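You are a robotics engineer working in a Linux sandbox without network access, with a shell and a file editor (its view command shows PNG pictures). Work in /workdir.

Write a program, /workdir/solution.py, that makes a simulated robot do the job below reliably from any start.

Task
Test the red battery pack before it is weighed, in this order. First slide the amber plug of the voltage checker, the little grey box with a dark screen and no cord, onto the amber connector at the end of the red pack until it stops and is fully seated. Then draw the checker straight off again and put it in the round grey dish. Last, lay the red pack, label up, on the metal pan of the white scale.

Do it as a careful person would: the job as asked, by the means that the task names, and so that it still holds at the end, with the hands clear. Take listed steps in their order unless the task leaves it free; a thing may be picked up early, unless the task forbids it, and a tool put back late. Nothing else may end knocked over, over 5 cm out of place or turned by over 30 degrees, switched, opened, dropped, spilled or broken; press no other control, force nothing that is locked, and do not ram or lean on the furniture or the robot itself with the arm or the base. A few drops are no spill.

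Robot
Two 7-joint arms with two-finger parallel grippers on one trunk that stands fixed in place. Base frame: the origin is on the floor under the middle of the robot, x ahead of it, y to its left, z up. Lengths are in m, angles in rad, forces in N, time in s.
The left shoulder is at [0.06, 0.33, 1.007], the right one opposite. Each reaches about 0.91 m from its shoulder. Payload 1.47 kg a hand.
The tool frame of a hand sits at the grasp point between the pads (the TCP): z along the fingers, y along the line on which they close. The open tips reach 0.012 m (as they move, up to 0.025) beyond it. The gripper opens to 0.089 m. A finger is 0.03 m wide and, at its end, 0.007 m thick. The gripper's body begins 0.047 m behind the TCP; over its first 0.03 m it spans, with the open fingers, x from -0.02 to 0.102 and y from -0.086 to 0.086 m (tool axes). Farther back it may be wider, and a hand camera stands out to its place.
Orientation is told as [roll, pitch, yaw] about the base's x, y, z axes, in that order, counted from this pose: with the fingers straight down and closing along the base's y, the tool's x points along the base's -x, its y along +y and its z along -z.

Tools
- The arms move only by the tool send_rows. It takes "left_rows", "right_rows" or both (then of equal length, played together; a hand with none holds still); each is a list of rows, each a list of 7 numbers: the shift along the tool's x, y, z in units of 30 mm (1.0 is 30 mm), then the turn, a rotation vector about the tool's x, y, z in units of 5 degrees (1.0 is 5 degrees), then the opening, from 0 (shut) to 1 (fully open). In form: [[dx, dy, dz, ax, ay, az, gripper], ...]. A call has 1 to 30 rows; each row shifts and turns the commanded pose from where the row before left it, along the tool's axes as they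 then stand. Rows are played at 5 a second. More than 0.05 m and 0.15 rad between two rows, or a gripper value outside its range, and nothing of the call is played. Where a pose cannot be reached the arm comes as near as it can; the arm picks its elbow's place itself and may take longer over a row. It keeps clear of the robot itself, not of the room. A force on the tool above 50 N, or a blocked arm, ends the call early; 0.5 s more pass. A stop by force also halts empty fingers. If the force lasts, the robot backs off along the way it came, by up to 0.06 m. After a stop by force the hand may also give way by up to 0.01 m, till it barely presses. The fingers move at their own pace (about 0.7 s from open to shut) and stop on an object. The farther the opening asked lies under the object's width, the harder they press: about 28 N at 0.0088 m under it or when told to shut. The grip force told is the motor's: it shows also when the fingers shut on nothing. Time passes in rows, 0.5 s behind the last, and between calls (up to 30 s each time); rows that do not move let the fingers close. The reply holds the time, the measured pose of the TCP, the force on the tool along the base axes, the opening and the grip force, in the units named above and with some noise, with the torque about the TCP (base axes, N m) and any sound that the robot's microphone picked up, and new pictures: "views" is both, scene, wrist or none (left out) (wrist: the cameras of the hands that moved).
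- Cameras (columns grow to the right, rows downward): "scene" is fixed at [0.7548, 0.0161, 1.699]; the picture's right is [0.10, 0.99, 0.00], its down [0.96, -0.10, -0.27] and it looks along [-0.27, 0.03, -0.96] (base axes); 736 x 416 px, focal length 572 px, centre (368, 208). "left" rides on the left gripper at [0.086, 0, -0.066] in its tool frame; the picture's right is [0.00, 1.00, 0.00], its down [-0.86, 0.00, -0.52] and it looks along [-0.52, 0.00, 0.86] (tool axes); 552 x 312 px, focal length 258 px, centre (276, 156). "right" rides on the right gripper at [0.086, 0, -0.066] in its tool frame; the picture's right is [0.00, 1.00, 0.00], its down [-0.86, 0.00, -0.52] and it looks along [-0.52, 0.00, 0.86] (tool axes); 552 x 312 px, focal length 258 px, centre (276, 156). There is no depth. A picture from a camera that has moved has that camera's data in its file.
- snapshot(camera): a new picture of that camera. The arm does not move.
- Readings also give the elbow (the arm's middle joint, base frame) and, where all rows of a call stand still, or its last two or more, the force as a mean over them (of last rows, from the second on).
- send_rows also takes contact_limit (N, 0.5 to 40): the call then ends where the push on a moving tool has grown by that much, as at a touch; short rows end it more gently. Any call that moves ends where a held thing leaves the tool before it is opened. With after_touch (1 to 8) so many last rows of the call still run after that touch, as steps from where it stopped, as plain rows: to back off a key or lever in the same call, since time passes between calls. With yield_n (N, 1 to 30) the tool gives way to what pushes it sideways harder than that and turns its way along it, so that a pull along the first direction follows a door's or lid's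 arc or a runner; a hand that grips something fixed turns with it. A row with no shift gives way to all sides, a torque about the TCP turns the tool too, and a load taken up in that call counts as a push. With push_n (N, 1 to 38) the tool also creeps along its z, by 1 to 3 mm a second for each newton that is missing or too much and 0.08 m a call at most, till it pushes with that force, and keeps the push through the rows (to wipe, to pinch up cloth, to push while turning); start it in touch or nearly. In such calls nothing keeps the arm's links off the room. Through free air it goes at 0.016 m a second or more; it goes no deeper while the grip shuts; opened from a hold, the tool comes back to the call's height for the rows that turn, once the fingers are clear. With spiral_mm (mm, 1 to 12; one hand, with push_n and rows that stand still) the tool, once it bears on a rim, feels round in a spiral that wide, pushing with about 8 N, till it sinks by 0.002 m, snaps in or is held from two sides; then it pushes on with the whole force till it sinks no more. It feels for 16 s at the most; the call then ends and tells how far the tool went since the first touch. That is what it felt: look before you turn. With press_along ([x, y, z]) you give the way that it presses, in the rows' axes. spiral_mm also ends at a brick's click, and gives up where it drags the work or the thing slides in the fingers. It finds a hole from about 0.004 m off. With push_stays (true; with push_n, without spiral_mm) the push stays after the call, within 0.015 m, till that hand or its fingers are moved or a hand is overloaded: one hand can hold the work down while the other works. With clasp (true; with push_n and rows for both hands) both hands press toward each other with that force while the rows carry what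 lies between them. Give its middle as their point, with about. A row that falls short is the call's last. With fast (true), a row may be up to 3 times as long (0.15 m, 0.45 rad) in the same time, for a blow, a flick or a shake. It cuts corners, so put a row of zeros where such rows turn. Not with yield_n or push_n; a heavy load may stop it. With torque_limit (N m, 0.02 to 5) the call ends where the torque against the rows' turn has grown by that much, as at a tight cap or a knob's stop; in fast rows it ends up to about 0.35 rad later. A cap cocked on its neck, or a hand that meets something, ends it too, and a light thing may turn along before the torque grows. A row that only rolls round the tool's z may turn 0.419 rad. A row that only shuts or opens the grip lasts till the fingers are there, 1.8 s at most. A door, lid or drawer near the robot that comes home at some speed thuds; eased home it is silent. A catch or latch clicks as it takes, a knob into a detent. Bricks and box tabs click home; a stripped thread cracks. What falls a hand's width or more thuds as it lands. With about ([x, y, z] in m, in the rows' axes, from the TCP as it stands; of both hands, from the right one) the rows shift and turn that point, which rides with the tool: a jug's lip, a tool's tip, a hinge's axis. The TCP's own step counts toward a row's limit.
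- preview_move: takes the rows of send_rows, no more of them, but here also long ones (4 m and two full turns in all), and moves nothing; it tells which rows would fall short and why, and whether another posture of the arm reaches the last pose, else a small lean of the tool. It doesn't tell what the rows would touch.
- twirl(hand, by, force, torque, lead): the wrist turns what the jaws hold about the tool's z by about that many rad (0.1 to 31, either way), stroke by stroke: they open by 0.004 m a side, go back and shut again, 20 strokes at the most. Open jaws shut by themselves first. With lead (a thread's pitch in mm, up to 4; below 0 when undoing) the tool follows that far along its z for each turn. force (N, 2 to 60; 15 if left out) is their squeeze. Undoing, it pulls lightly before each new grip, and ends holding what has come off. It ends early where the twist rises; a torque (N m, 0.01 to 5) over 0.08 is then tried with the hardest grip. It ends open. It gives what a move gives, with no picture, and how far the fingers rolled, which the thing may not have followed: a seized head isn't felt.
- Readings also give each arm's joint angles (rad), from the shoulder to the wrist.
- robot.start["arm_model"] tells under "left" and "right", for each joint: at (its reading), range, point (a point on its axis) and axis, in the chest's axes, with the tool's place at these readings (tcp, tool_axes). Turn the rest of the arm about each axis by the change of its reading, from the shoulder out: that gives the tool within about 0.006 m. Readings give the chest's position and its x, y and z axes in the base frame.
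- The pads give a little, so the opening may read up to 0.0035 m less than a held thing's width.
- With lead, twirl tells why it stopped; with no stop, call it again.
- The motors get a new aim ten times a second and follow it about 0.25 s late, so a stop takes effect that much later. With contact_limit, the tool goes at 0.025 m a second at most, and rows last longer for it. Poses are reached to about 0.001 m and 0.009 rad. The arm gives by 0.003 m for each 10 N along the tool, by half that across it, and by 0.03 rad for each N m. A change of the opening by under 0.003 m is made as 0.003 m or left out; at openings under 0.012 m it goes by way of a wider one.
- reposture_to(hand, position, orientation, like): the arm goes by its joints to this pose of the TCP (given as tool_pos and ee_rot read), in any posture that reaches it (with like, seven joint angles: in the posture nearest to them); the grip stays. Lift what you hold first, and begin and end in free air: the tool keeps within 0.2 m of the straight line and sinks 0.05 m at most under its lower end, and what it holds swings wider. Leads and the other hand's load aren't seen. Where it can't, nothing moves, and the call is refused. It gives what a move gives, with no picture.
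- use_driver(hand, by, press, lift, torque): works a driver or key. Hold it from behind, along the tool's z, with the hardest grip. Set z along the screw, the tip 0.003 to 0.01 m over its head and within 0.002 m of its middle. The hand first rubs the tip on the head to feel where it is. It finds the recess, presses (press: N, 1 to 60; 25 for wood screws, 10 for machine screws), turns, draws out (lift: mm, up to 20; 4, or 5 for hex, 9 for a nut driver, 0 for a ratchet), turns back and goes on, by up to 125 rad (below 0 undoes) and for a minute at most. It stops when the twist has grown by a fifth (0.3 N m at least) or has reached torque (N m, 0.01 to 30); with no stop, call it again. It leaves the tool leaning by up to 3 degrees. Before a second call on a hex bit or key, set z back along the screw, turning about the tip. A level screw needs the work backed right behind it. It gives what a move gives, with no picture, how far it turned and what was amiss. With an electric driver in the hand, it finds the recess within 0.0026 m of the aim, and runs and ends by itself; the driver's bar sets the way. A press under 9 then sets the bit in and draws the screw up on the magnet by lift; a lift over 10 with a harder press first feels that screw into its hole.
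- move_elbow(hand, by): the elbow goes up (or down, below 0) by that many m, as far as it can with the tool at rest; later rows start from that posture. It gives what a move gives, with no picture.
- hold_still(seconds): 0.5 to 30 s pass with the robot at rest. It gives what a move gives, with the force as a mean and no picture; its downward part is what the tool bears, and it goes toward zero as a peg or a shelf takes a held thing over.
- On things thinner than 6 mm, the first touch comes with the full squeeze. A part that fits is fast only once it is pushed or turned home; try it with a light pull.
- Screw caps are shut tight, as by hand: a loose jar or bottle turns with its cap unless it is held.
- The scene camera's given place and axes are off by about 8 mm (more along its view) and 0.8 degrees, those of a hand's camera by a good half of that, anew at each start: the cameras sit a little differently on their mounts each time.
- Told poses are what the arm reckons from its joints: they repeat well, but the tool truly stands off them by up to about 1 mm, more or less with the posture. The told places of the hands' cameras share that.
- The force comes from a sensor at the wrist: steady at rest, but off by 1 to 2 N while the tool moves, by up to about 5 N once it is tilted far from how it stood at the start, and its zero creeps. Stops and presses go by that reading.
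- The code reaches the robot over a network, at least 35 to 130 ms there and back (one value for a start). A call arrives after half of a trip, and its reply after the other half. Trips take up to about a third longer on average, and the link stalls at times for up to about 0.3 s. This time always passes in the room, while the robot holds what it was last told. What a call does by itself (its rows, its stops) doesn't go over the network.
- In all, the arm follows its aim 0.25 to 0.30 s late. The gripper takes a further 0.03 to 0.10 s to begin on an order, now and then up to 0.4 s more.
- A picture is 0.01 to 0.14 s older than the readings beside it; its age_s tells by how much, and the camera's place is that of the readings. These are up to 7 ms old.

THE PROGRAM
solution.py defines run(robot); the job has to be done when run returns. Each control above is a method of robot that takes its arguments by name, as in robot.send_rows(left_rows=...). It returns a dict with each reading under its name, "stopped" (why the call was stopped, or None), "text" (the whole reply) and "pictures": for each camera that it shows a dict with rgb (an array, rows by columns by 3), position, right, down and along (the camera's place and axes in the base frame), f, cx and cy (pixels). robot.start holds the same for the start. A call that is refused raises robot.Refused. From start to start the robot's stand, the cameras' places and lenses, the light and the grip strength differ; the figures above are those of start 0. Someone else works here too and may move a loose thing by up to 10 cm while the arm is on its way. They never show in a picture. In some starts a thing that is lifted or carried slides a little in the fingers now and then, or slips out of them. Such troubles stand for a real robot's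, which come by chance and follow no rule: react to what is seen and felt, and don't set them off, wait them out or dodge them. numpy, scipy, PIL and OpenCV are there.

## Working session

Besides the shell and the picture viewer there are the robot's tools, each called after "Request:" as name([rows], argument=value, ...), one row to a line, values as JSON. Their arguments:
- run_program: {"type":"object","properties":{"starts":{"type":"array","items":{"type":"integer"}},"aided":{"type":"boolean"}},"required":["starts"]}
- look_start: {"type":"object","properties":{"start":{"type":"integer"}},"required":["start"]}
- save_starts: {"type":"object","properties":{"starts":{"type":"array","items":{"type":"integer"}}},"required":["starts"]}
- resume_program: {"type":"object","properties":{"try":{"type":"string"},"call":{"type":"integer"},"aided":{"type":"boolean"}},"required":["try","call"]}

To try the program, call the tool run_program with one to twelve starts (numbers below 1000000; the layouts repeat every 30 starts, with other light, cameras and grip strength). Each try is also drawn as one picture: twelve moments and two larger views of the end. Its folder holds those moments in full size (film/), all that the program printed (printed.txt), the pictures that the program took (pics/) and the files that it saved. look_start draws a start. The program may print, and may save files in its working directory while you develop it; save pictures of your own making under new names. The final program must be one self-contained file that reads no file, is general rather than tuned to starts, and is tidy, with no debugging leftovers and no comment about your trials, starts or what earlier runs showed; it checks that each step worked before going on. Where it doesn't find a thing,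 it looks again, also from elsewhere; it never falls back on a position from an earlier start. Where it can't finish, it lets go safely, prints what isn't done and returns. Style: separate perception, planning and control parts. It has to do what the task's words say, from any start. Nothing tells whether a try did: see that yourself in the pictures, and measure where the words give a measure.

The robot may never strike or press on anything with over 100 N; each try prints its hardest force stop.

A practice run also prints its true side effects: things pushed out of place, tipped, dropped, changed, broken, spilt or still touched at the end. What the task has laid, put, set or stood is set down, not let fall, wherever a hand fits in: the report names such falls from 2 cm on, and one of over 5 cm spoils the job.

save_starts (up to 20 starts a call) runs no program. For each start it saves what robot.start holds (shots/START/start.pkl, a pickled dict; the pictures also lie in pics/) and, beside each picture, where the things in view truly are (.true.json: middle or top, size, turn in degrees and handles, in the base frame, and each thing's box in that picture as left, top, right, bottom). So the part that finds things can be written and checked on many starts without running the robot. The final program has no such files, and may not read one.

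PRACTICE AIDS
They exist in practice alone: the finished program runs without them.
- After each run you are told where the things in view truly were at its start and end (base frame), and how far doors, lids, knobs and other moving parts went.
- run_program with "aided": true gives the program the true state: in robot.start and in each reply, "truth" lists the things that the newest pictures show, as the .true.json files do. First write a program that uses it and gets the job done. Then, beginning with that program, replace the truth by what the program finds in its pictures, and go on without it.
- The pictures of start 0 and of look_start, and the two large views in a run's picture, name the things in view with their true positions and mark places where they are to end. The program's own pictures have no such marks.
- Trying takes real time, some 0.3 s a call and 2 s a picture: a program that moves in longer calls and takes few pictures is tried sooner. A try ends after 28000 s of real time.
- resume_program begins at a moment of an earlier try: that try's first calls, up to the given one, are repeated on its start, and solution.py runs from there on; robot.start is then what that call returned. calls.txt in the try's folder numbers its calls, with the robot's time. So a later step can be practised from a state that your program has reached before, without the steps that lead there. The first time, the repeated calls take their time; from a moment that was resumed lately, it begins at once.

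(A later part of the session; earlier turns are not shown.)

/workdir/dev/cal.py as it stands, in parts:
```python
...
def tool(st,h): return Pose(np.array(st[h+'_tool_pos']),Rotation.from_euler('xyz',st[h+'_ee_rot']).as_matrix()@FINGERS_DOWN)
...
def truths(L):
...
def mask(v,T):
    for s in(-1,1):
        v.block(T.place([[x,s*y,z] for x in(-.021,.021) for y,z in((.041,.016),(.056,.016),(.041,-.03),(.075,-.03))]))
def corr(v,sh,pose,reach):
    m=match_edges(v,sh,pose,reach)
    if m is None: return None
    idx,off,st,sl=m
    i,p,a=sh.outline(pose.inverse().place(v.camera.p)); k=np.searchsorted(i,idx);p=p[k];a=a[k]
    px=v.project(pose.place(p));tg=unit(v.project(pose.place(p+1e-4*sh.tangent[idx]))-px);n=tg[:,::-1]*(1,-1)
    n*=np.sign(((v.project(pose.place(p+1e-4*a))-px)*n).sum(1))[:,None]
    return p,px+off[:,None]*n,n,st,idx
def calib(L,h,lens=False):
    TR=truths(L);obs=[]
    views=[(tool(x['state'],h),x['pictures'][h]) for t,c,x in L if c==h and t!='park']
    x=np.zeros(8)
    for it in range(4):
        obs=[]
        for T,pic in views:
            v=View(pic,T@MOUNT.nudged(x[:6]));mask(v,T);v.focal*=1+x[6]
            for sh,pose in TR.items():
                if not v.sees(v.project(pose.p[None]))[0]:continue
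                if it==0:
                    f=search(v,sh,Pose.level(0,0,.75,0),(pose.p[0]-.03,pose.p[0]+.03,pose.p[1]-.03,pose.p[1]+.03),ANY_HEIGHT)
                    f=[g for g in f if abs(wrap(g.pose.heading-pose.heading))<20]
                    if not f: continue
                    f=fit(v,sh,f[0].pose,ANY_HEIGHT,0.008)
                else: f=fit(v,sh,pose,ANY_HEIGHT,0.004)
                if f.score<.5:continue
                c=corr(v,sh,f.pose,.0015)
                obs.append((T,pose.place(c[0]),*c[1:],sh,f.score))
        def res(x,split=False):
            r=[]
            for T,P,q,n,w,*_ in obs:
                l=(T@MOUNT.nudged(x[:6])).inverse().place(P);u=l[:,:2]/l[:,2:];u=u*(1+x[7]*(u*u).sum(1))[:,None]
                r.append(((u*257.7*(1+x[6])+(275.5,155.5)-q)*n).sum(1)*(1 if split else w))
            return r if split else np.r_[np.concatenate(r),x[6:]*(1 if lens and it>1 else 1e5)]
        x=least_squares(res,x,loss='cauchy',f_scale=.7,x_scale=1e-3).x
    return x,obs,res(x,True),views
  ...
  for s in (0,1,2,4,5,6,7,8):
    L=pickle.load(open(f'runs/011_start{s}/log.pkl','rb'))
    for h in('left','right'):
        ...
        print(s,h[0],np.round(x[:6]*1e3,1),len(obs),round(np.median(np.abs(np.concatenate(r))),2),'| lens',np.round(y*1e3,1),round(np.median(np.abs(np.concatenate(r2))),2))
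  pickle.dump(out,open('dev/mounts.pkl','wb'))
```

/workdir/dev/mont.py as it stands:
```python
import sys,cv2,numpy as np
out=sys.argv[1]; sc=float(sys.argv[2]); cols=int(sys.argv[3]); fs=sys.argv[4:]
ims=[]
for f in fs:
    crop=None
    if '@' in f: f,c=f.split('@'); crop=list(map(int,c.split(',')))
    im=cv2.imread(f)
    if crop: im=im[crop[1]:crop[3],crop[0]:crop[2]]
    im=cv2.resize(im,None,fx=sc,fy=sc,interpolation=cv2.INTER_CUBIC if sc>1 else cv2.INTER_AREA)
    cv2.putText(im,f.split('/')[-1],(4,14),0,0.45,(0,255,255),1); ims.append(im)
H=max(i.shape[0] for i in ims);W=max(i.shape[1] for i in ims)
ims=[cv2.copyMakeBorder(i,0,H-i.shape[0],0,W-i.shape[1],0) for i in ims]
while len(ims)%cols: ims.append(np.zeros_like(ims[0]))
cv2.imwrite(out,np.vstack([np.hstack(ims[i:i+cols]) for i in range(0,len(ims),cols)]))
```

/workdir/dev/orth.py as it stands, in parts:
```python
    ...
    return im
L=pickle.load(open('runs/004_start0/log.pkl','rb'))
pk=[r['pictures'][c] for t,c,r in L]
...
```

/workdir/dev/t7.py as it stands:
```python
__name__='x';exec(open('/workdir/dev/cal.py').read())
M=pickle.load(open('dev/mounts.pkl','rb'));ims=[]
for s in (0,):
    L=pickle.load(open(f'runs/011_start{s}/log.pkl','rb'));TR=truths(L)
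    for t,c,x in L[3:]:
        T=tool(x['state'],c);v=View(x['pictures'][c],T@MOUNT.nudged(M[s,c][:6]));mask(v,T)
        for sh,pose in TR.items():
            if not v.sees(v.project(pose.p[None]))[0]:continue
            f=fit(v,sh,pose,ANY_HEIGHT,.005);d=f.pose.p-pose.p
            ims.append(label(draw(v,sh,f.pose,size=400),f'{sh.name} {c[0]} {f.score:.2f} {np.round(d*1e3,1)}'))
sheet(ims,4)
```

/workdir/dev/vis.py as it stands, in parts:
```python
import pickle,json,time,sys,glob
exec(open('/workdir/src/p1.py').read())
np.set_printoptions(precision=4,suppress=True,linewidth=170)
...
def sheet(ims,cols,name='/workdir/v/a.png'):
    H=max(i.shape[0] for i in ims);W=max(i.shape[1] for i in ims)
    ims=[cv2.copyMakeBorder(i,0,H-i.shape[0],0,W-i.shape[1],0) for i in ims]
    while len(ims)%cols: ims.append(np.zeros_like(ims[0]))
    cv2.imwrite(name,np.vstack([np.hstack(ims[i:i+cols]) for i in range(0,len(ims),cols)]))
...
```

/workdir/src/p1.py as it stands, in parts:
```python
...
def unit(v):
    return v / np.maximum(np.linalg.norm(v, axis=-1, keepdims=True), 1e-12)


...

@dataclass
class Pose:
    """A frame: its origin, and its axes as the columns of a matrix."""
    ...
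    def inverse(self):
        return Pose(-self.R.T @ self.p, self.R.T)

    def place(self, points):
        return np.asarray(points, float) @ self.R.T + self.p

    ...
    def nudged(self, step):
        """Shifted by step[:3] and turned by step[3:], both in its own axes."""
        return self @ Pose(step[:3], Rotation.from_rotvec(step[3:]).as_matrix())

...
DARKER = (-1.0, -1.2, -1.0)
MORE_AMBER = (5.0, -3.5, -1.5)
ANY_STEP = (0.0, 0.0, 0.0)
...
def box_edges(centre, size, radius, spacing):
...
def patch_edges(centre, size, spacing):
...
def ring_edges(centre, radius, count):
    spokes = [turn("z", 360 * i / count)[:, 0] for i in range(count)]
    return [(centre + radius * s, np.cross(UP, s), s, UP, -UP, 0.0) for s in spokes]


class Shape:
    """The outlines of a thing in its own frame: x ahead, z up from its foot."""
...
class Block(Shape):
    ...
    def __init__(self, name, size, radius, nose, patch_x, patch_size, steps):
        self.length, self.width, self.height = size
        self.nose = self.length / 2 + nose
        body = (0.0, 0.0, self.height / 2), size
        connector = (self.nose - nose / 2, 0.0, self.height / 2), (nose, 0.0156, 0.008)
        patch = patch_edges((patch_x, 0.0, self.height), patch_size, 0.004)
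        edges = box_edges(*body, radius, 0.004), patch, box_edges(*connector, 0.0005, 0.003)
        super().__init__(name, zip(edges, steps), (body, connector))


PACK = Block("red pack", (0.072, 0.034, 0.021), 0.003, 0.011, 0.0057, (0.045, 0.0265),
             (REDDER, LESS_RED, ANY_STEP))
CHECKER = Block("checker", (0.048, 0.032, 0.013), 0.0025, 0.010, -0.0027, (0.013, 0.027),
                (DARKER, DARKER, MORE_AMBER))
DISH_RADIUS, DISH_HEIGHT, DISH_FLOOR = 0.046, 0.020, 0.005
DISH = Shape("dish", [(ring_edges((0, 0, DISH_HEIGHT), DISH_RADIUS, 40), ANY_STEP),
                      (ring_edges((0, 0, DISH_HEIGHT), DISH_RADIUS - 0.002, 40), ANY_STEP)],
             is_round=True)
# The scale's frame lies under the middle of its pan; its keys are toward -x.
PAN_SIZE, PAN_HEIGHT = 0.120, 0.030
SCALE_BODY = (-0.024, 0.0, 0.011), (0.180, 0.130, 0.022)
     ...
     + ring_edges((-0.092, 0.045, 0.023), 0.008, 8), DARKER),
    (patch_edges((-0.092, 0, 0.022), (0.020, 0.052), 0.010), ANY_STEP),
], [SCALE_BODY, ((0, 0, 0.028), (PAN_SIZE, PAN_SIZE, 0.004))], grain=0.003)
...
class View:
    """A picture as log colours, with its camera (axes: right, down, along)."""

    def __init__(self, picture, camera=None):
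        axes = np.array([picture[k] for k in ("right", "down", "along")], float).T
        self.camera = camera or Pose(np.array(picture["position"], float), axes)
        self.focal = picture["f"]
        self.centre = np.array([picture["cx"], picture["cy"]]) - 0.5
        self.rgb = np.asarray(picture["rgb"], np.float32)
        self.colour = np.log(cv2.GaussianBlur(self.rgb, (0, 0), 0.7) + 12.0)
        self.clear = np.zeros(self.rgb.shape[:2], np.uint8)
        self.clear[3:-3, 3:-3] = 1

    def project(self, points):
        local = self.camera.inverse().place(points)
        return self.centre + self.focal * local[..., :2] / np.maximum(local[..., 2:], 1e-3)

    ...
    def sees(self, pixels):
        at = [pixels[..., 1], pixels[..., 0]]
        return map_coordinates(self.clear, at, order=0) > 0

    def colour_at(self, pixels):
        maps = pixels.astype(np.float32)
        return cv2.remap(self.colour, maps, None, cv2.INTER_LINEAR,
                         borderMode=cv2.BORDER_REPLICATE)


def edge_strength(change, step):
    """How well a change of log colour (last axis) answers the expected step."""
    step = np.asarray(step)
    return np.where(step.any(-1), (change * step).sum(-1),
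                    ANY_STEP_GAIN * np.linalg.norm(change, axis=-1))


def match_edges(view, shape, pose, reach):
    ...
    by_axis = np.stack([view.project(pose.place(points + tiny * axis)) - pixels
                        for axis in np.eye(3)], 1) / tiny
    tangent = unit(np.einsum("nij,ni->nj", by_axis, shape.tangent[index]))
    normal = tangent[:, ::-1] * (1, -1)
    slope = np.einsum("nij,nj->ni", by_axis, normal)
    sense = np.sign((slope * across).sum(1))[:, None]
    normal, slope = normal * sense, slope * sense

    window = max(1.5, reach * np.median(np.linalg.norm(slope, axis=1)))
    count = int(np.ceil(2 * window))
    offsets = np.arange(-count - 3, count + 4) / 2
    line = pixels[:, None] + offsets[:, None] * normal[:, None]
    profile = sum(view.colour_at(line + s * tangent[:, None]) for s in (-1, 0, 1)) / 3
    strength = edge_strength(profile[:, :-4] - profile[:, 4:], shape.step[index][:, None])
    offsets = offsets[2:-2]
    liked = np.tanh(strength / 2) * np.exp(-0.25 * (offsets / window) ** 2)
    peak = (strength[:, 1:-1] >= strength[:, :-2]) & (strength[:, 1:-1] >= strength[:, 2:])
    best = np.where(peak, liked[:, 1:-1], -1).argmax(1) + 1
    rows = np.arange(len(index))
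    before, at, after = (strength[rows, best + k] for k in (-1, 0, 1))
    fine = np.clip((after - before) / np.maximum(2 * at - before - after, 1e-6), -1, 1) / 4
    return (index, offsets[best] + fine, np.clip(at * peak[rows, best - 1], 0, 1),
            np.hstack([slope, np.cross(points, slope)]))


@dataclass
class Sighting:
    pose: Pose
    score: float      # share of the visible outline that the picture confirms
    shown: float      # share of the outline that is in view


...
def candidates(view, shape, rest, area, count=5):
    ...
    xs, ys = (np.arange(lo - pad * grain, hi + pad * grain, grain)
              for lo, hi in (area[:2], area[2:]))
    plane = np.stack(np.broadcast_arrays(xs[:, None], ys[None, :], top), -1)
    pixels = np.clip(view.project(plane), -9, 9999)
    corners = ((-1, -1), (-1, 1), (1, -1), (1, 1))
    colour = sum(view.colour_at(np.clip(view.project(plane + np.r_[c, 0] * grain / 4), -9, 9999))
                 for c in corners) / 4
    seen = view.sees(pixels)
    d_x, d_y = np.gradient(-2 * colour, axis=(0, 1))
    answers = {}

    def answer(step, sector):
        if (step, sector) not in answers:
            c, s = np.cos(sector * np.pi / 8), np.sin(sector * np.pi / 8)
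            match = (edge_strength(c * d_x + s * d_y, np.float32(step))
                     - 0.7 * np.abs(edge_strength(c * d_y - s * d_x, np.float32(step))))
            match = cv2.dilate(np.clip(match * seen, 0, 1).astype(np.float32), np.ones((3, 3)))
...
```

View /workdir/v/a.png

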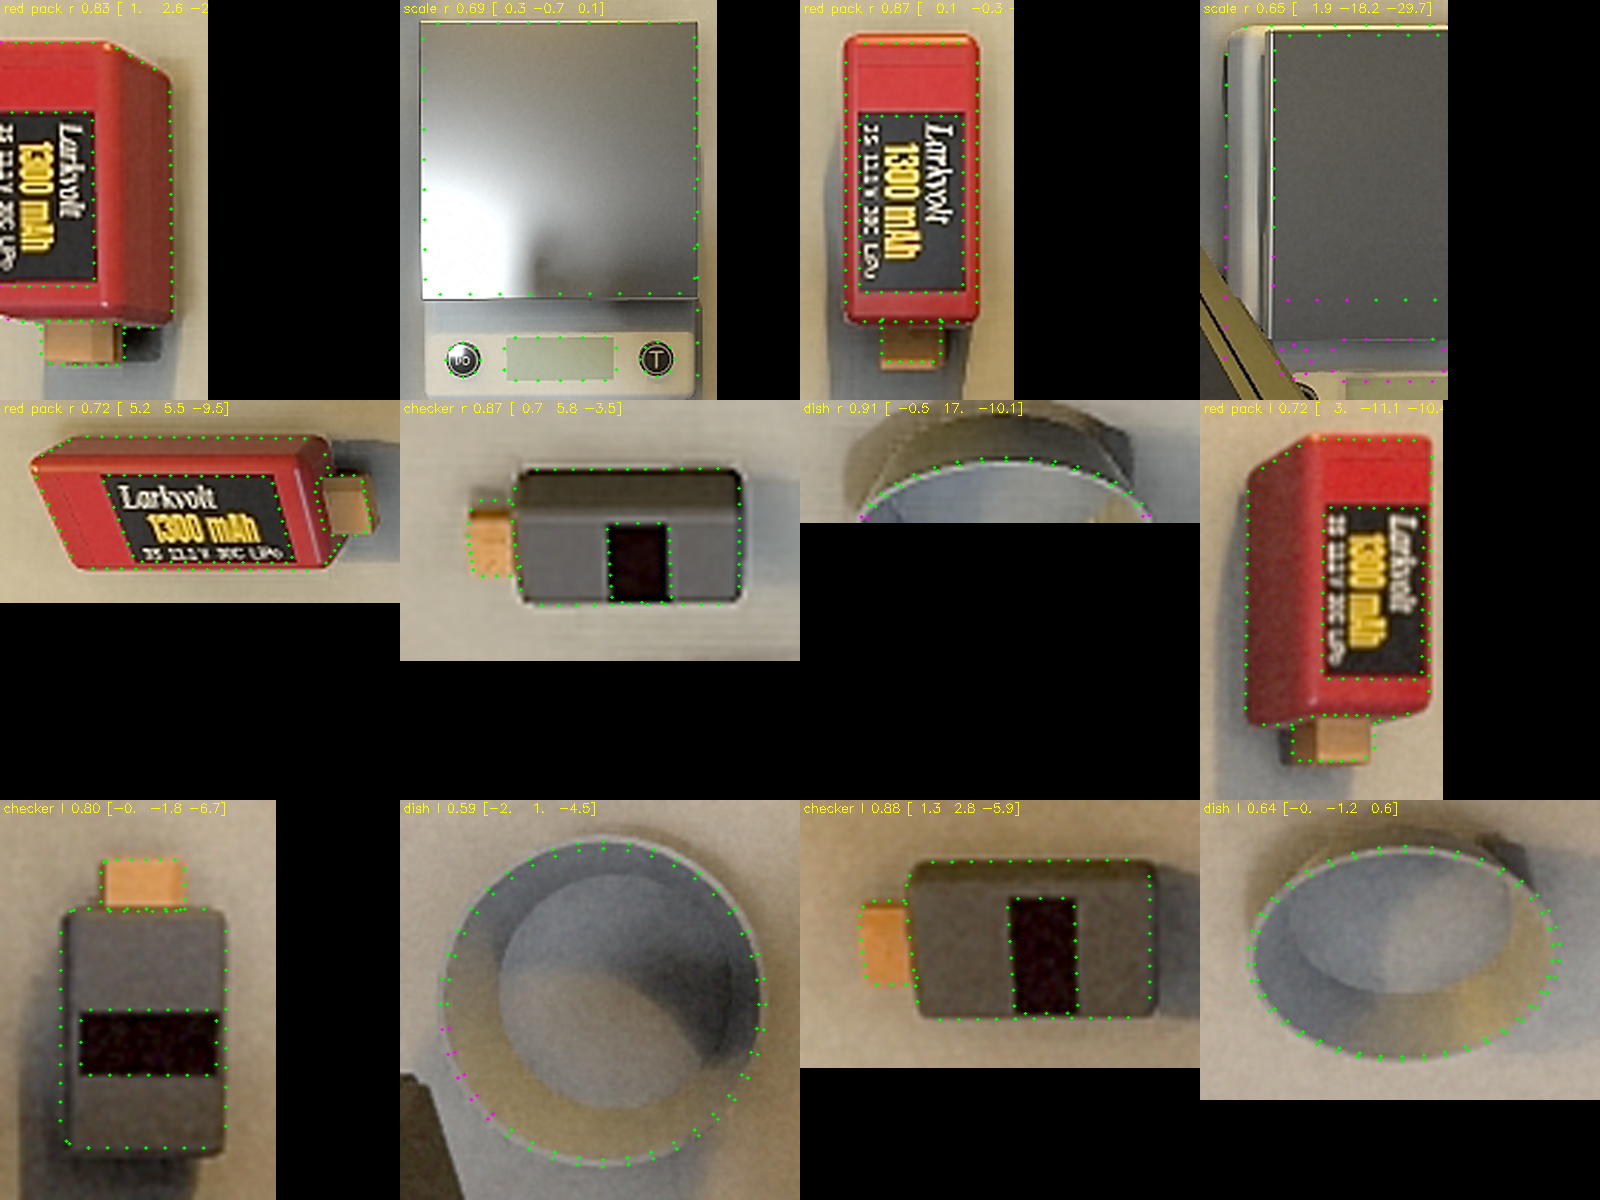

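```bash
cd /workdir; python - <<'E'
s=open('src/p1.py').read()
s=s.replace('''        self.colour = np.log(cv2.GaussianBlur(self.rgb, (0, 0), 0.7) + 12.0)
''','''        self.colour = cv2.GaussianBlur(self.rgb, (0, 0), 0.7) + 12.0
''').replace('''"""A picture as log colours, with its camera''','''"""A picture with its camera''')
old=s[s.index("    window = max(1.5"):s.index("@dataclass\nclass Sighting")]
new='''    window = max(1.5, reach * np.median(np.linalg.norm(slope, axis=1)))
    count = int(np.ceil(2 * window)) + 5
    offsets = np.arange(-count, count + 1) / 2
    line = pixels[:, None] + offsets[:, None] * normal[:, None]
    profile = sum(view.colour_at(line + s * tangent[:, None]) for s in (-1, 0, 1)) / 3
    inside, outside, offsets = profile[:, :-4], profile[:, 4:], offsets[2:-2]
    strength = edge_strength(np.log(inside / outside), shape.step[index][:, None])
    peak = (strength[:, 3:-3] >= strength[:, 2:-4]) & (strength[:, 3:-3] >= strength[:, 4:-2])
    liked = np.tanh(strength / 2) * np.exp(-0.25 * (offsets / window) ** 2)
    best = np.where(peak, liked[:, 3:-3], -1).argmax(1) + 3
    rows = np.arange(len(index))
    found = np.clip(strength[rows, best] * peak[rows, best - 3], 0, 1)

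    # Log colours tell what an edge is; plain ones tell without bias where it lies.
    change = inside - outside
    steep = np.einsum("nkc,nc->nk", change, change[rows, best])
    best += steep[rows[:, None], best[:, None] + np.arange(-2, 3)].argmax(1) - 2
    before, at, after = (steep[rows, best + k] for k in (-1, 0, 1))
    fine = np.clip((after - before) / np.maximum(2 * at - before - after, 1e-6), -1, 1) / 4
    return index, offsets[best] + fine, found, np.hstack([slope, np.cross(points, slope)])


'''
s=s.replace(old,new)
s=s.replace("d_x, d_y = np.gradient(-2 * colour, axis=(0, 1))","d_x, d_y = np.gradient(-2 * np.log(colour), axis=(0, 1))")
s=s.replace('''DISH = Shape("dish", [(ring_edges((0, 0, DISH_HEIGHT), DISH_RADIUS, 40), ANY_STEP),
                      (ring_edges((0, 0, DISH_HEIGHT), DISH_RADIUS - 0.002, 40), ANY_STEP)],''','''DISH = Shape("dish", [(ring_edges((0, 0, DISH_HEIGHT), DISH_RADIUS, 40), A_SHADE_LIGHTER),
                      (ring_edges((0, 0, DISH_HEIGHT), DISH_RADIUS - 0.002, 40), A_SHADE_DARKER)],''')
s=s.replace("MORE_AMBER =","A_SHADE_DARKER = (-2.5, -2.5, -2.5)\nA_SHADE_LIGHTER = (2.5, 2.5, 2.5)\nMORE_AMBER =")
open('src/p1.py','w').write(s)
E
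python dev/cal.py; python dev/t7.py
```

```text
0 l [ 0.5 -2.6 -1.3  9.1 10.   4.2] 5 0.53 | lens [  2.3  -6.3 -11.9  -6.1   1.9   3.1  51.9 -16. ] 0.52
0 r [-1.3 -2.9  9.  -1.2 10.3  5.4] 7 0.59 | lens [ -0.8  -6.7  -3.9 -17.5   7.4   3.9  62.6  -7. ] 0.58
1 l [-1.4  3.9 -1.5  3.5 -6.6  4. ] 5 0.44 | lens [-2.3  3.9 -2.8  3.2 -3.   4.1  4.4  4.5] 0.43
1 r [ 2.5  4.9  1.8  5.5 -4.4 -4.6] 7 0.69 | lens [  6.1  -2.5 -15.4 -22.4 -18.7  -9.4  83.8   0.6] 0.65
2 l [ 2.7  2.5  3.5 -5.1 -5.6  2.7] 5 0.58 | lens [  1.6  -5.1 -28.7 -34.   -0.7   5.5 146.2 -17. ] 0.5
2 r [ 4.7  3.  -2.9 -1.5  5.6 -2.5] 6 0.8 | lens [  7.8  -2.9 -21.9 -26.6  -6.9  -0.5  94.5  -6. ] 0.77
4 l [ 4.7  2.7 -7.2 15.8 -3.3  2.6] 5 0.57 | lens [  5.4  -2.7 -27.   -6.2  -5.5   2.2  88.7 -13.9] 0.46
4 r [ 2.3  3.8 -8.6 19.8  4.4  2.3] 6 0.76 | lens [  1.8   1.9 -13.   11.    6.3   3.4  26.4 -11.7] 0.7
5 l [  0.5   4.2  -0.8   1.4 -14.7  -6.7] 5 0.42 | lens [  0.2   5.1   1.6   5.1 -13.7  -6.8 -12.1   3.8] 0.43
5 r [ 1.7  2.1  3.2  1.3  6.2 -5.3] 7 0.82 | lens [  4.7  -5.1 -17.8 -27.1  -7.   -9.1 102.1  -8.7] 0.7
6 l [-2.3 -2.4  8.1  1.1 -9.8 -0.3] 5 0.57 | lens [ -2.2  -1.3  12.3   6.4 -10.6  -0.9 -19.9   1.7] 0.56
6 r [  1.1  -0.2   4.5  -4.  -12.9  -3.7] 7 0.67 | lens [ -0.1  -3.9  -4.9 -19.3  -7.6  -2.6  50.5 -16.3] 0.6
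7 l [-0.6 -0.8  2.2  1.7 -4.5  0.2] 5 0.48 | lens [-0.2 -1.3  1.1 -0.4 -6.2  0.1  6.7 -4.3] 0.49
7 r [-1.7  2.2  3.8  4.4 -2.4  1.2] 7 0.86 | lens [ -2.5  -1.1  -4.8 -10.6   1.1   2.5  48.2 -17.3] 0.63
8 l [  1.5   4.9  -0.5   7.7 -10.2   4.8] 5 0.37 | lens [ 1.3  4.4 -3.   5.2 -9.3  5.3 11.2 -0.8] 0.37
8 r [ 4.1 -4.4 -6.5  1.2 -1.7 -1.4] 7 0.89 | lens [  3.5  -7.6 -14.4 -13.5   0.2  -0.   45.7 -17.2] 0.74
```

View /workdir/v/a.png

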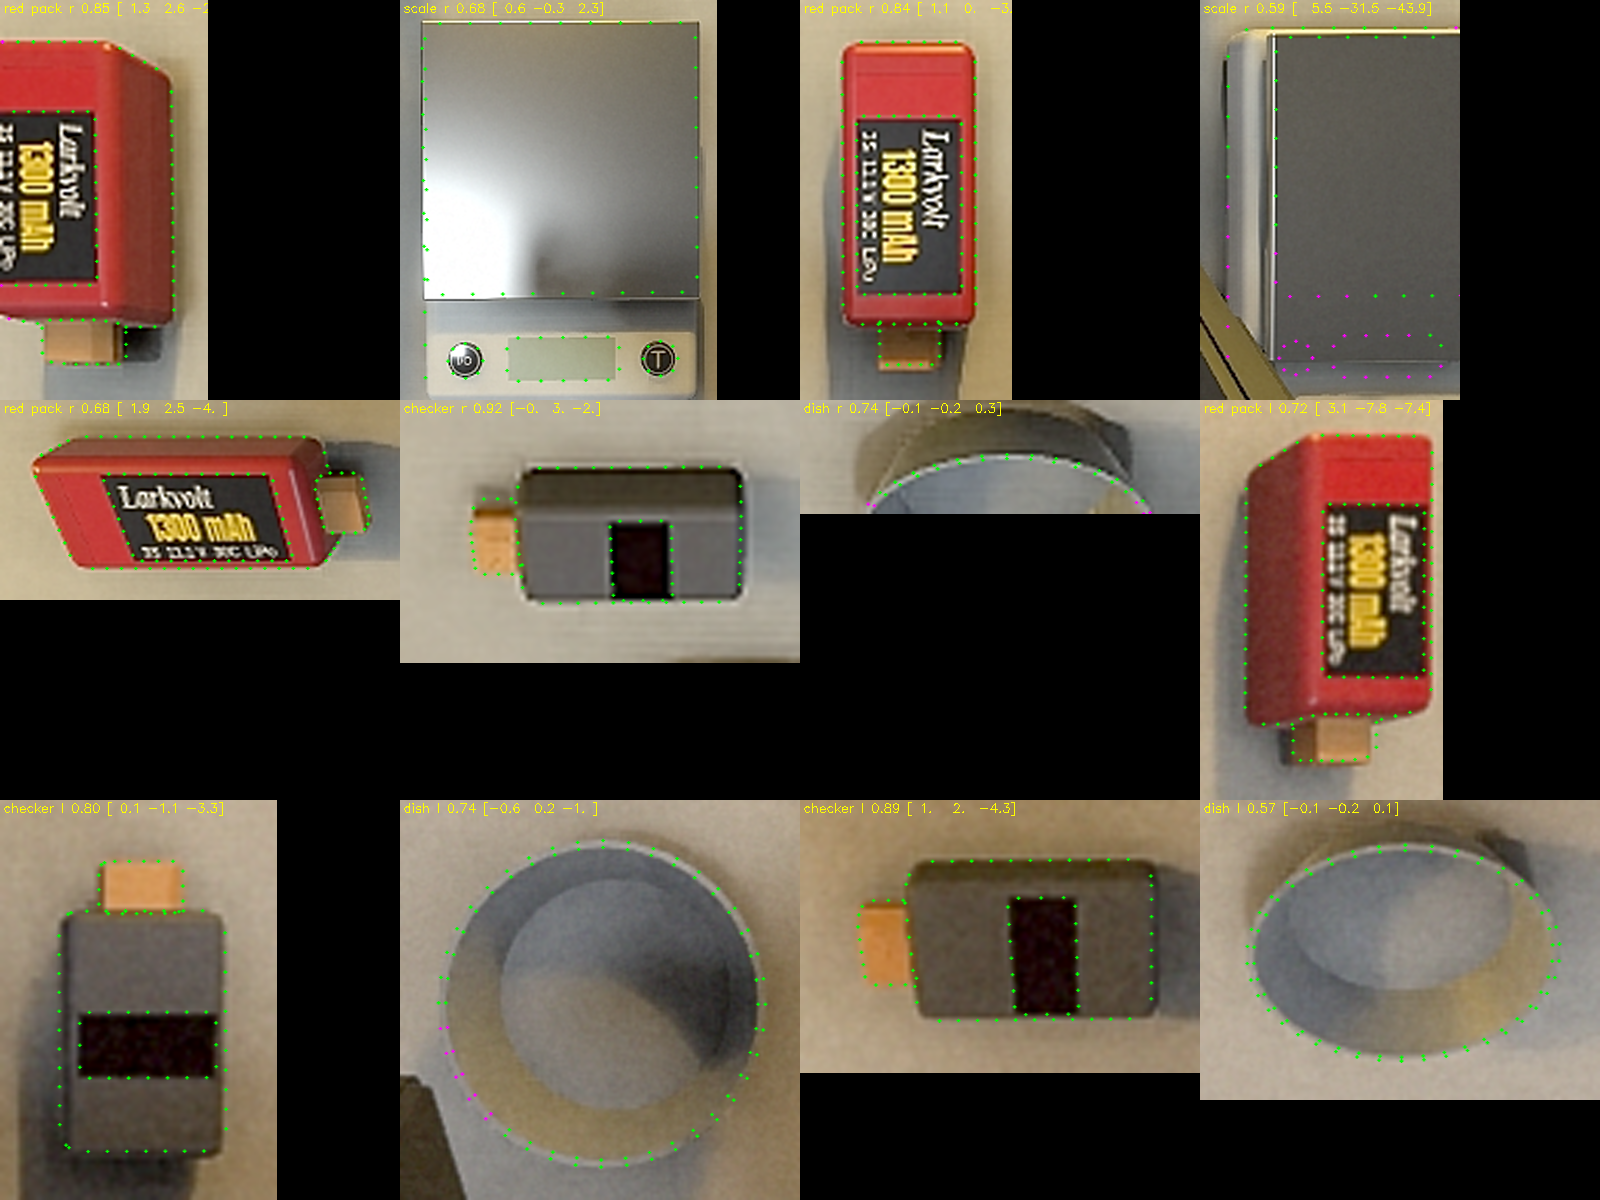

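```bash
cd /workdir; python dev/mont.py v/a.png 3 2 runs/011_start0/pics/$(ls runs/011_start0/pics | grep right.png | sed -n 3p)@170,30,390,290 runs/011_start0/pics/$(ls runs/011_start0/pics | grep right.png | sed -n 2p)@10,0,230,110 runs/011_start0/pics/$(ls runs/011_start0/pics | grep right.png | sed -n 4p)@400,100,552,312; ls runs/011_start0/pics
```

```text
000_left.json
000_left.png
000_right.json
000_right.png
000_scene.json
000_scene.png
002_right.json
002_right.png
005_left.json
005_left.png
006_scene.json
006_scene.png
009_right.json
009_right.png
013_right.json
013_right.png
017_right.json
017_right.png
028_left.json
028_left.png
032_left.json
032_left.png
```

View /workdir/v/a.png

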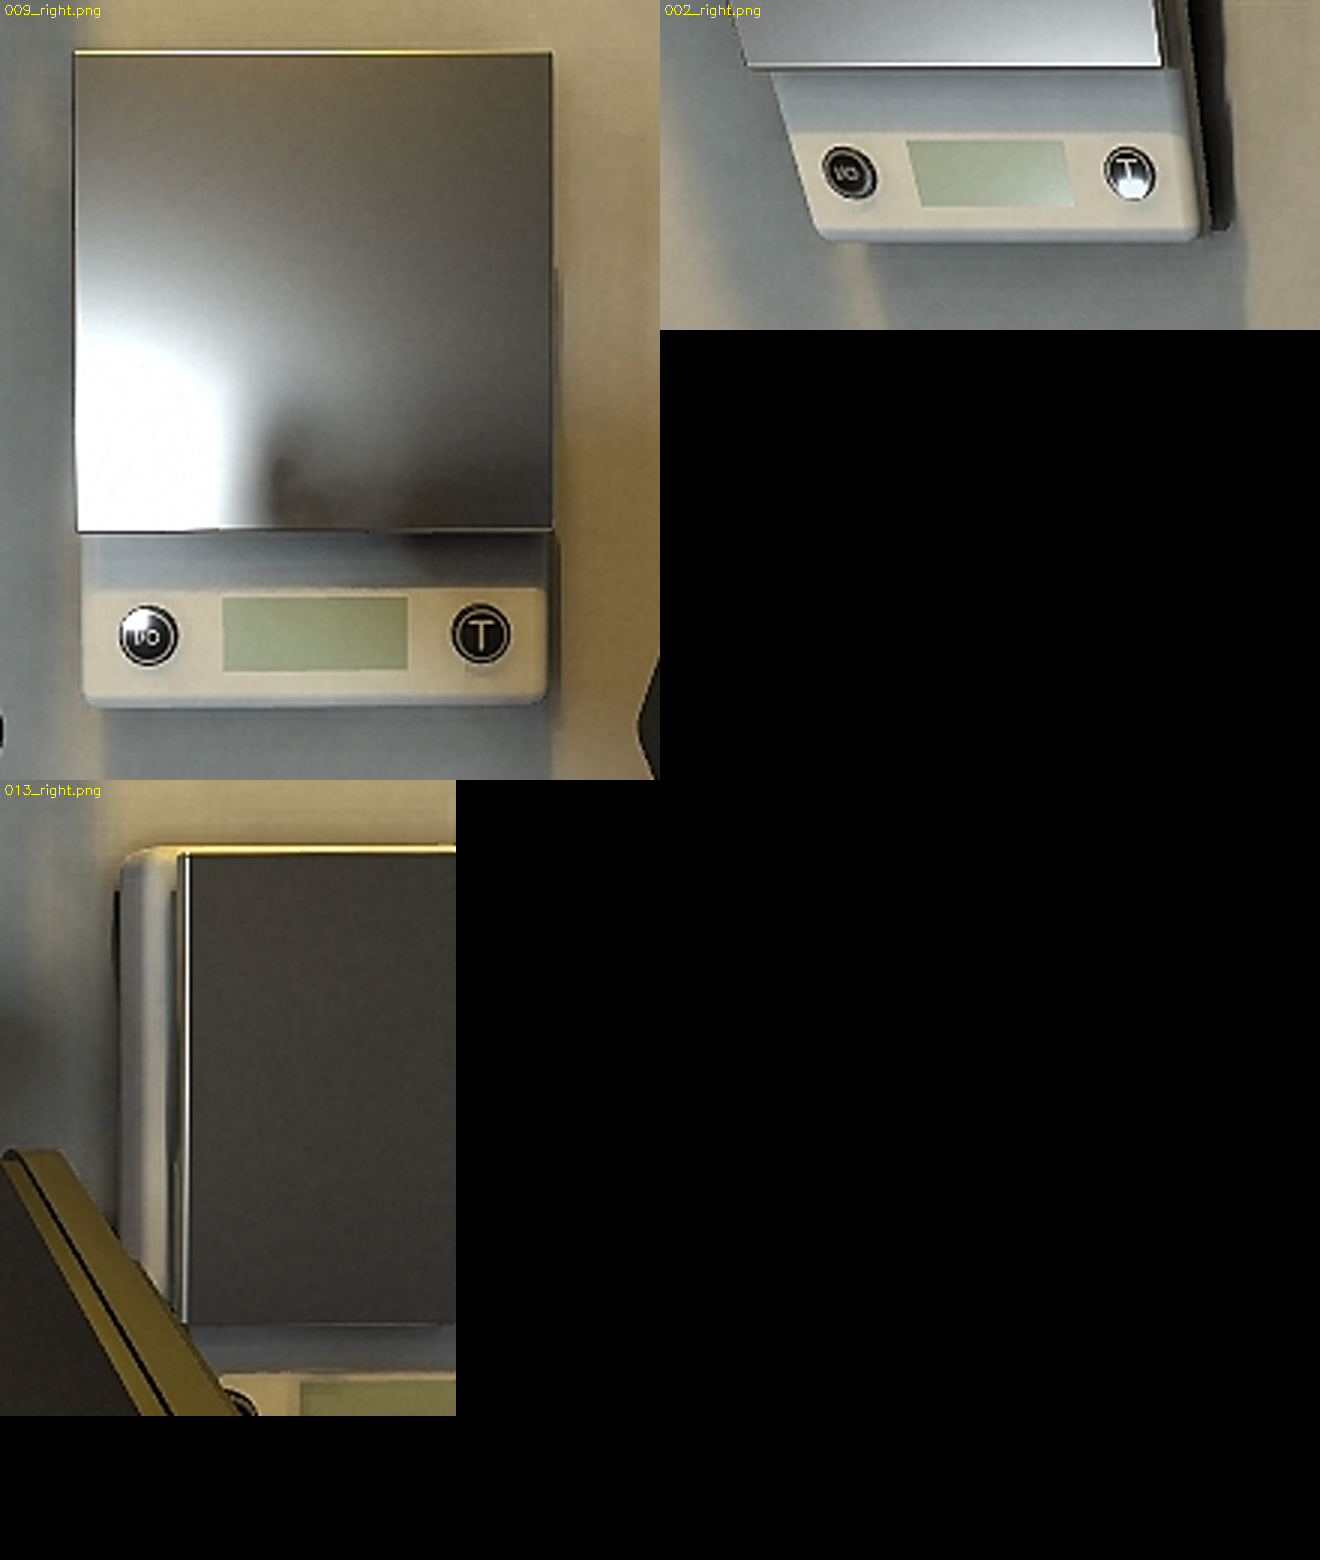

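```bash
cd /workdir; cat > dev/geo.py <<'E'
__name__='x';exec(open('/workdir/dev/cal.py').read())
G=dict(pL=72,pW=34,pH=21,pR=3,pN=11,pX=5.7,pA=45,pB=26.5,pCW=15.6,pCH=8,cL=48,cW=32,cH=13,cR=2.5,cN=10,cX=-2.7,cA=13,cB=27,cCW=15.6,cCH=8,dO=46,dI=44,dH=20,
 sP=124,sH=30,sL=180,sW=130,sR=5,kX=-92,kY=45,kR=8,gX=-92,gA=20,gB=52,pdx=0,cdx=0)
FIX={'pH','cH','dH','sH'}
def block(name,size,radius,nose,px,ps,steps,cw,ch,dx):
    L,W,H=size;body=(dx,0,H/2),size;con=(dx+L/2+nose/2,0,H/2),(nose,cw,ch)
    return Shape(name,zip((box_edges(*body,radius,.00403),patch_edges((px+dx,0,H),ps,.0041),box_edges(*con,.0005,.00303)),steps),(body,con))
def build(g):
    g=type('g',(),{k:v*1e-3 for k,v in g.items()})
    body=(-.024,0,.011),(g.sL,g.sW,.022)
    return {PACK:block('p',(g.pL,g.pW,g.pH),g.pR,g.pN,g.pX,(g.pA,g.pB),(REDDER,LESS_RED,ANY_STEP),g.pCW,g.pCH,g.pdx),
    CHECKER:block('c',(g.cL,g.cW,g.cH),g.cR,g.cN,g.cX,(g.cA,g.cB),(DARKER,DARKER,MORE_AMBER),g.cCW,g.cCH,g.cdx),
    DISH:Shape('d',[(ring_edges((0,0,g.dH),g.dO,40),A_SHADE_LIGHTER),(ring_edges((0,0,g.dH),g.dI,40),A_SHADE_DARKER)],is_round=True),
    SCALE:Shape('s',[(box_edges(*body,g.sR,.0163),ANY_STEP),(patch_edges((0,0,g.sH),(g.sP,g.sP),.014),ANY_STEP),(ring_edges((g.kX,-g.kY,.023),g.kR,8)+ring_edges((g.kX,g.kY,.023),g.kR,8),DARKER),(patch_edges((g.gX,0,.022),(g.gA,g.gB),.01),ANY_STEP)],[body,((0,0,.028),(g.sP,g.sP,.004))])}
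def pts(sh,idx,eye):
    ray=eye-sh.point[idx];a=unit(np.cross(sh.tangent[idx],ray));a*=np.sign((a*sh.outward[idx]).sum(1))[:,None];return sh.point[idx]+sh.radius[idx,None]*a
M=pickle.load(open('dev/mounts.pkl','rb'));M={k:np.r_[v[:6],0,0] for k,v in M.items()};V=[]
for s in (0,1,2,4,5,6,7,8):
    L=pickle.load(open(f'runs/011_start{s}/log.pkl','rb'));TR=truths(L)
    V+=[((s,c),tool(x['state'],c),x['pictures'][c],TR) for t,c,x in L[3:]]
L=pickle.load(open(f'runs/004_start0/log.pkl','rb'))
for t,c,x in L[:13]:
    if c!='scene' and 'state' in x:
        TR=truths([(t,c,x)]);TR={k:v for k,v in TR.items() if k is not CHECKER or abs(v.p[0]-.616)+abs(v.p[1]-.17)<.002}
        V.append(((0,c),tool(x['state'],c),x['pictures'][c],TR))
def proj(cam,x,P):
    l=cam.inverse().place(P);u=l[:,:2]/l[:,2:];u=u*(1+x[7]*(u*u).sum(1))[:,None];return u*257.7*(1+x[6])+(275.5,155.5)
keys=[k for k in G if k not in FIX];cams=list(M);G0=dict(G);LENS=float(sys.argv[1]),float(sys.argv[2])
for it in range(6):
    S=build(G);SS=[build({**G,k:G[k]+.01}) for k in keys];n=len(keys)+8*len(cams);H=np.zeros((n,n));b=np.zeros(n);R={}
    for key,T,pic,TR in V:
        x=M[key];v=View(pic,T@MOUNT.nudged(x[:6]));mask(v,T)
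        for sh,pose in TR.items():
            if not v.sees(v.project(pose.p[None]))[0]:continue
            f=fit(v,S[sh],pose,(.003,.003,.002,1e-4,1e-4,.02),.003)
            if f.score<.45 or f.shown<.6:continue
            _,q,nr,w,idx=corr(v,S[sh],f.pose,.0012);eye=pose.inverse().place(v.camera.p)
            rr=lambda s_,x_:((proj(T@MOUNT.nudged(x_[:6]),x_,pose.place(pts(s_,idx,eye)))-q)*nr).sum(1)
            r=rr(S[sh],x);J=np.zeros((len(r),n))
            for i,s2 in enumerate(SS):
                if len(s2[sh].point)==len(S[sh].point):J[:,i]=(rr(s2[sh],x)-r)/.01
            o=len(keys)+8*cams.index(key)
            for i in range(8): J[:,o+i]=(rr(S[sh],x+1e-5*np.eye(8)[i])-r)/1e-5
            W=w/(1+(r/.6)**2);H+=(J.T*W)@J;b-=J.T@(W*r);R.setdefault(sh.name,[]).extend(r[w>.5])
    pr=np.r_[np.ones(len(keys)),np.tile([1e4,1e4,1e4,2e4,2e4,2e4,LENS[0]**-2,LENS[1]**-2],len(cams))]
    cur=np.r_[[G[k]-G0[k] for k in keys],np.concatenate([M[c] for c in cams])]
    d=np.linalg.solve(H+np.diag(pr),b-pr*cur)
    for i,k in enumerate(keys):G[k]+=d[i]
    for i,c in enumerate(cams):M[c]=M[c]+d[len(keys)+8*i:][:8]
print({k:round(float(np.median(np.abs(v))),2) for k,v in R.items()});print({k:round(float(v),1) for k,v in G.items()})
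A_=np.array(list(M.values()))*1e3;print(np.round(A_,1) if len(sys.argv)>3 else '','mean',A_.mean(0).round(1),'sd',A_.std(0).round(1));pickle.dump(M,open('dev/mounts2.pkl','wb'))
E
python dev/geo.py 0.03 0.03 v; python dev/geo.py 1e-5 0.03;  python dev/geo.py 1e-5 1e-5
```

```text
{'red pack': 0.31, 'scale': 0.43, 'checker': 0.31, 'dish': 0.21}
{'pL': 71.8, 'pW': 33.4, 'pH': 21.0, 'pR': 4.3, 'pN': 11.4, 'pX': 5.7, 'pA': 43.1, 'pB': 24.6, 'pCW': 15.9, 'pCH': 8.0, 'cL': 49.0, 'cW': 31.8, 'cH': 13.0, 'cR': 3.2, 'cN': 9.5, 'cX': -2.0, 'cA': 12.4, 'cB': 26.5, 'cCW': 15.7, 'cCH': 7.7, 'dO': 46.0, 'dI': 43.7, 'dH': 20.0, 'sP': 123.8, 'sH': 30.0, 'sL': 180.0, 'sW': 130.5, 'sR': 4.7, 'kX': -91.6, 'kY': 45.0, 'kR': 8.1, 'gX': -91.9, 'gA': 19.7, 'gB': 50.3, 'pdx': -0.7, 'cdx': -0.0}
[[  0.2  -3.8  -0.    5.   11.4   2.6  -3.9   1.2]
 [  0.6  -5.1   8.7  -9.1   0.4   2.    1.9   5.2]
 [ -3.6   3.5  -3.8   1.5   1.8   2.9  11.3   2.1]
 [  3.9   2.3   3.4  -0.6 -11.6  -9.   -7.9  11.2]
 [  1.6   2.5   0.3  -5.1  -1.1   1.1  14.3  -0.2]
 [  6.2   2.4  -6.7  -4.9  -1.6   1.2  18.4   7.2]
 [  3.4   0.9  -8.4   8.7   2.    0.5   7.3   2.3]
 [  2.4  -0.8  -5.8   7.    2.1  -3.   -4.9  -1.7]
 [ -2.3   3.9  -2.4  -0.   -3.6  -8.    7.3   3.1]
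 [  2.6   1.6  -1.9  -0.2   1.6  -2.1  20.3  -1. ]
 [ -3.8  -3.8   7.2  -4.2  -3.7  -1.4   1.5  34.2]
 [ -1.2  -0.    8.9  -1.9  -4.   -2.  -18.5  -4.9]
 [ -2.1  -1.3   0.2  -0.5   1.2  -1.1  10.4  -1.4]
 [ -3.1  -0.5   8.2  -2.4   2.3  -2.2 -14.6  -6.5]
 [ -0.5   3.8  -3.9   2.9  -2.    3.3  17.1  -1.4]
 [  3.1  -5.4  -7.2  -1.9   1.   -0.8   4.3  -0.4]] mean [ 0.5  0.  -0.2 -0.3 -0.2 -1.   4.   3.1] sd [ 2.9  3.1  5.7  4.5  4.6  3.4 11.2  9.1]
{'red pack': 0.31, 'scale': 0.43, 'checker': 0.31, 'dish': 0.21}
{'pL': 71.7, 'pW': 33.4, 'pH': 21.0, 'pR': 4.1, 'pN': 11.4, 'pX': 5.8, 'pA': 43.1, 'pB': 24.6, 'pCW': 15.8, 'pCH': 7.8, 'cL': 49.0, 'cW': 31.8, 'cH': 13.0, 'cR': 3.2, 'cN': 9.5, 'cX': -2.0, 'cA': 12.4, 'cB': 26.6, 'cCW': 15.7, 'cCH': 7.7, 'dO': 46.0, 'dI': 43.7, 'dH': 20.0, 'sP': 123.8, 'sH': 30.0, 'sL': 180.0, 'sW': 130.5, 'sR': 4.7, 'kX': -91.6, 'kY': 45.0, 'kR': 8.1, 'gX': -91.9, 'gA': 19.7, 'gB': 50.3, 'pdx': -0.7, 'cdx': -0.0}
 mean [ 0.6  0.1  0.7  0.2 -0.7 -1.5  0.   3.8] sd [2.9 3.3 4.7 4.9 4.6 3.6 0.  9.1]
{'red pack': 0.31, 'scale': 0.42, 'checker': 0.32, 'dish': 0.22}
{'pL': 71.6, 'pW': 33.4, 'pH': 21.0, 'pR': 4.1, 'pN': 11.4, 'pX': 5.7, 'pA': 43.1, 'pB': 24.6, 'pCW': 15.8, 'pCH': 7.9, 'cL': 49.0, 'cW': 31.9, 'cH': 13.0, 'cR': 3.2, 'cN': 9.5, 'cX': -2.0, 'cA': 12.4, 'cB': 26.6, 'cCW': 15.7, 'cCH': 7.6, 'dO': 46.0, 'dI': 43.7, 'dH': 20.0, 'sP': 123.6, 'sH': 30.0, 'sL': 180.0, 'sW': 130.4, 'sR': 4.8, 'kX': -91.6, 'kY': 45.0, 'kR': 8.1, 'gX': -91.9, 'gA': 19.7, 'gB': 50.2, 'pdx': -0.7, 'cdx': -0.0}
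 mean [ 0.5  0.1  0.9  0.2 -0.2 -1.4  0.   0. ] sd [2.5 3.2 4.7 5.  4.6 3.6 0.  0. ]
```

```bash
cd /workdir; python - <<'E'
s=open('src/p1.py').read()
s=s.replace('(0.072, 0.034, 0.021), 0.003, 0.011, 0.0057, (0.045, 0.0265)','(0.072, 0.0337, 0.021), 0.004, 0.011, 0.0056, (0.0432, 0.0246)')
s=s.replace('(0.048, 0.032, 0.013), 0.0025, 0.010, -0.0027, (0.013, 0.027)','(0.0485, 0.032, 0.013), 0.003, 0.010, -0.002, (0.0124, 0.0266)')
s=s.replace('(nose, 0.0156, 0.008)','(nose, 0.0157, 0.008)').replace('0.120, 0.030','0.124, 0.030').replace('(0.020, 0.052)','(0.020, 0.050)').replace('DISH_RADIUS - 0.002,','DISH_RADIUS - 0.0022,')
open('src/p1.py','w').write(s)
E
cat > dev/t8.py <<'E'
__name__='x';exec(open('/workdir/dev/cal.py').read())
M=pickle.load(open('dev/mounts2.pkl','rb'));ims=[];W=.0445
segs=[]
for s in(-1,1):
    segs+=[([-.011,s*W,.0115],[.011,s*W,.0115]),([-.016,s*W,-.008],[-.016,s*W,.008]),([.015,s*(W+.003),.012],[.015,s*(W+.0058),.012]),([.015,s*(W+.0059),-.001],[.015,s*(W+.0059),.010]),([.015,s*(W+.007),-.019],[.015,s*(W+.007),-.006])]
for s,i in((1,6),(4,6),(8,4)):
    t,c,x=pickle.load(open(f'runs/011_start{s}/log.pkl','rb'))[i]
    v=View(x['pictures'][c],MOUNT.nudged(M[s,c][:6]))
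    for x0 in(70,350):
        im=cv2.resize((255*(v.rgb[180:312,x0:x0+130,::-1]/255)**.6).astype(np.uint8),None,fx=4,fy=4,interpolation=cv2.INTER_CUBIC)
        for a,b in segs:
            for q in v.project(np.linspace(a,b,7)): cv2.circle(im,tuple(np.round(((q-(x0,180)+.5)*4-.5)*8).astype(int).tolist()),10,(0,255,0),-1,cv2.LINE_AA,3)
        ims.append(im)
sheet(ims[::2]+ims[1::2],3)
E
python dev/t8.py
```

```text
(no output)
```

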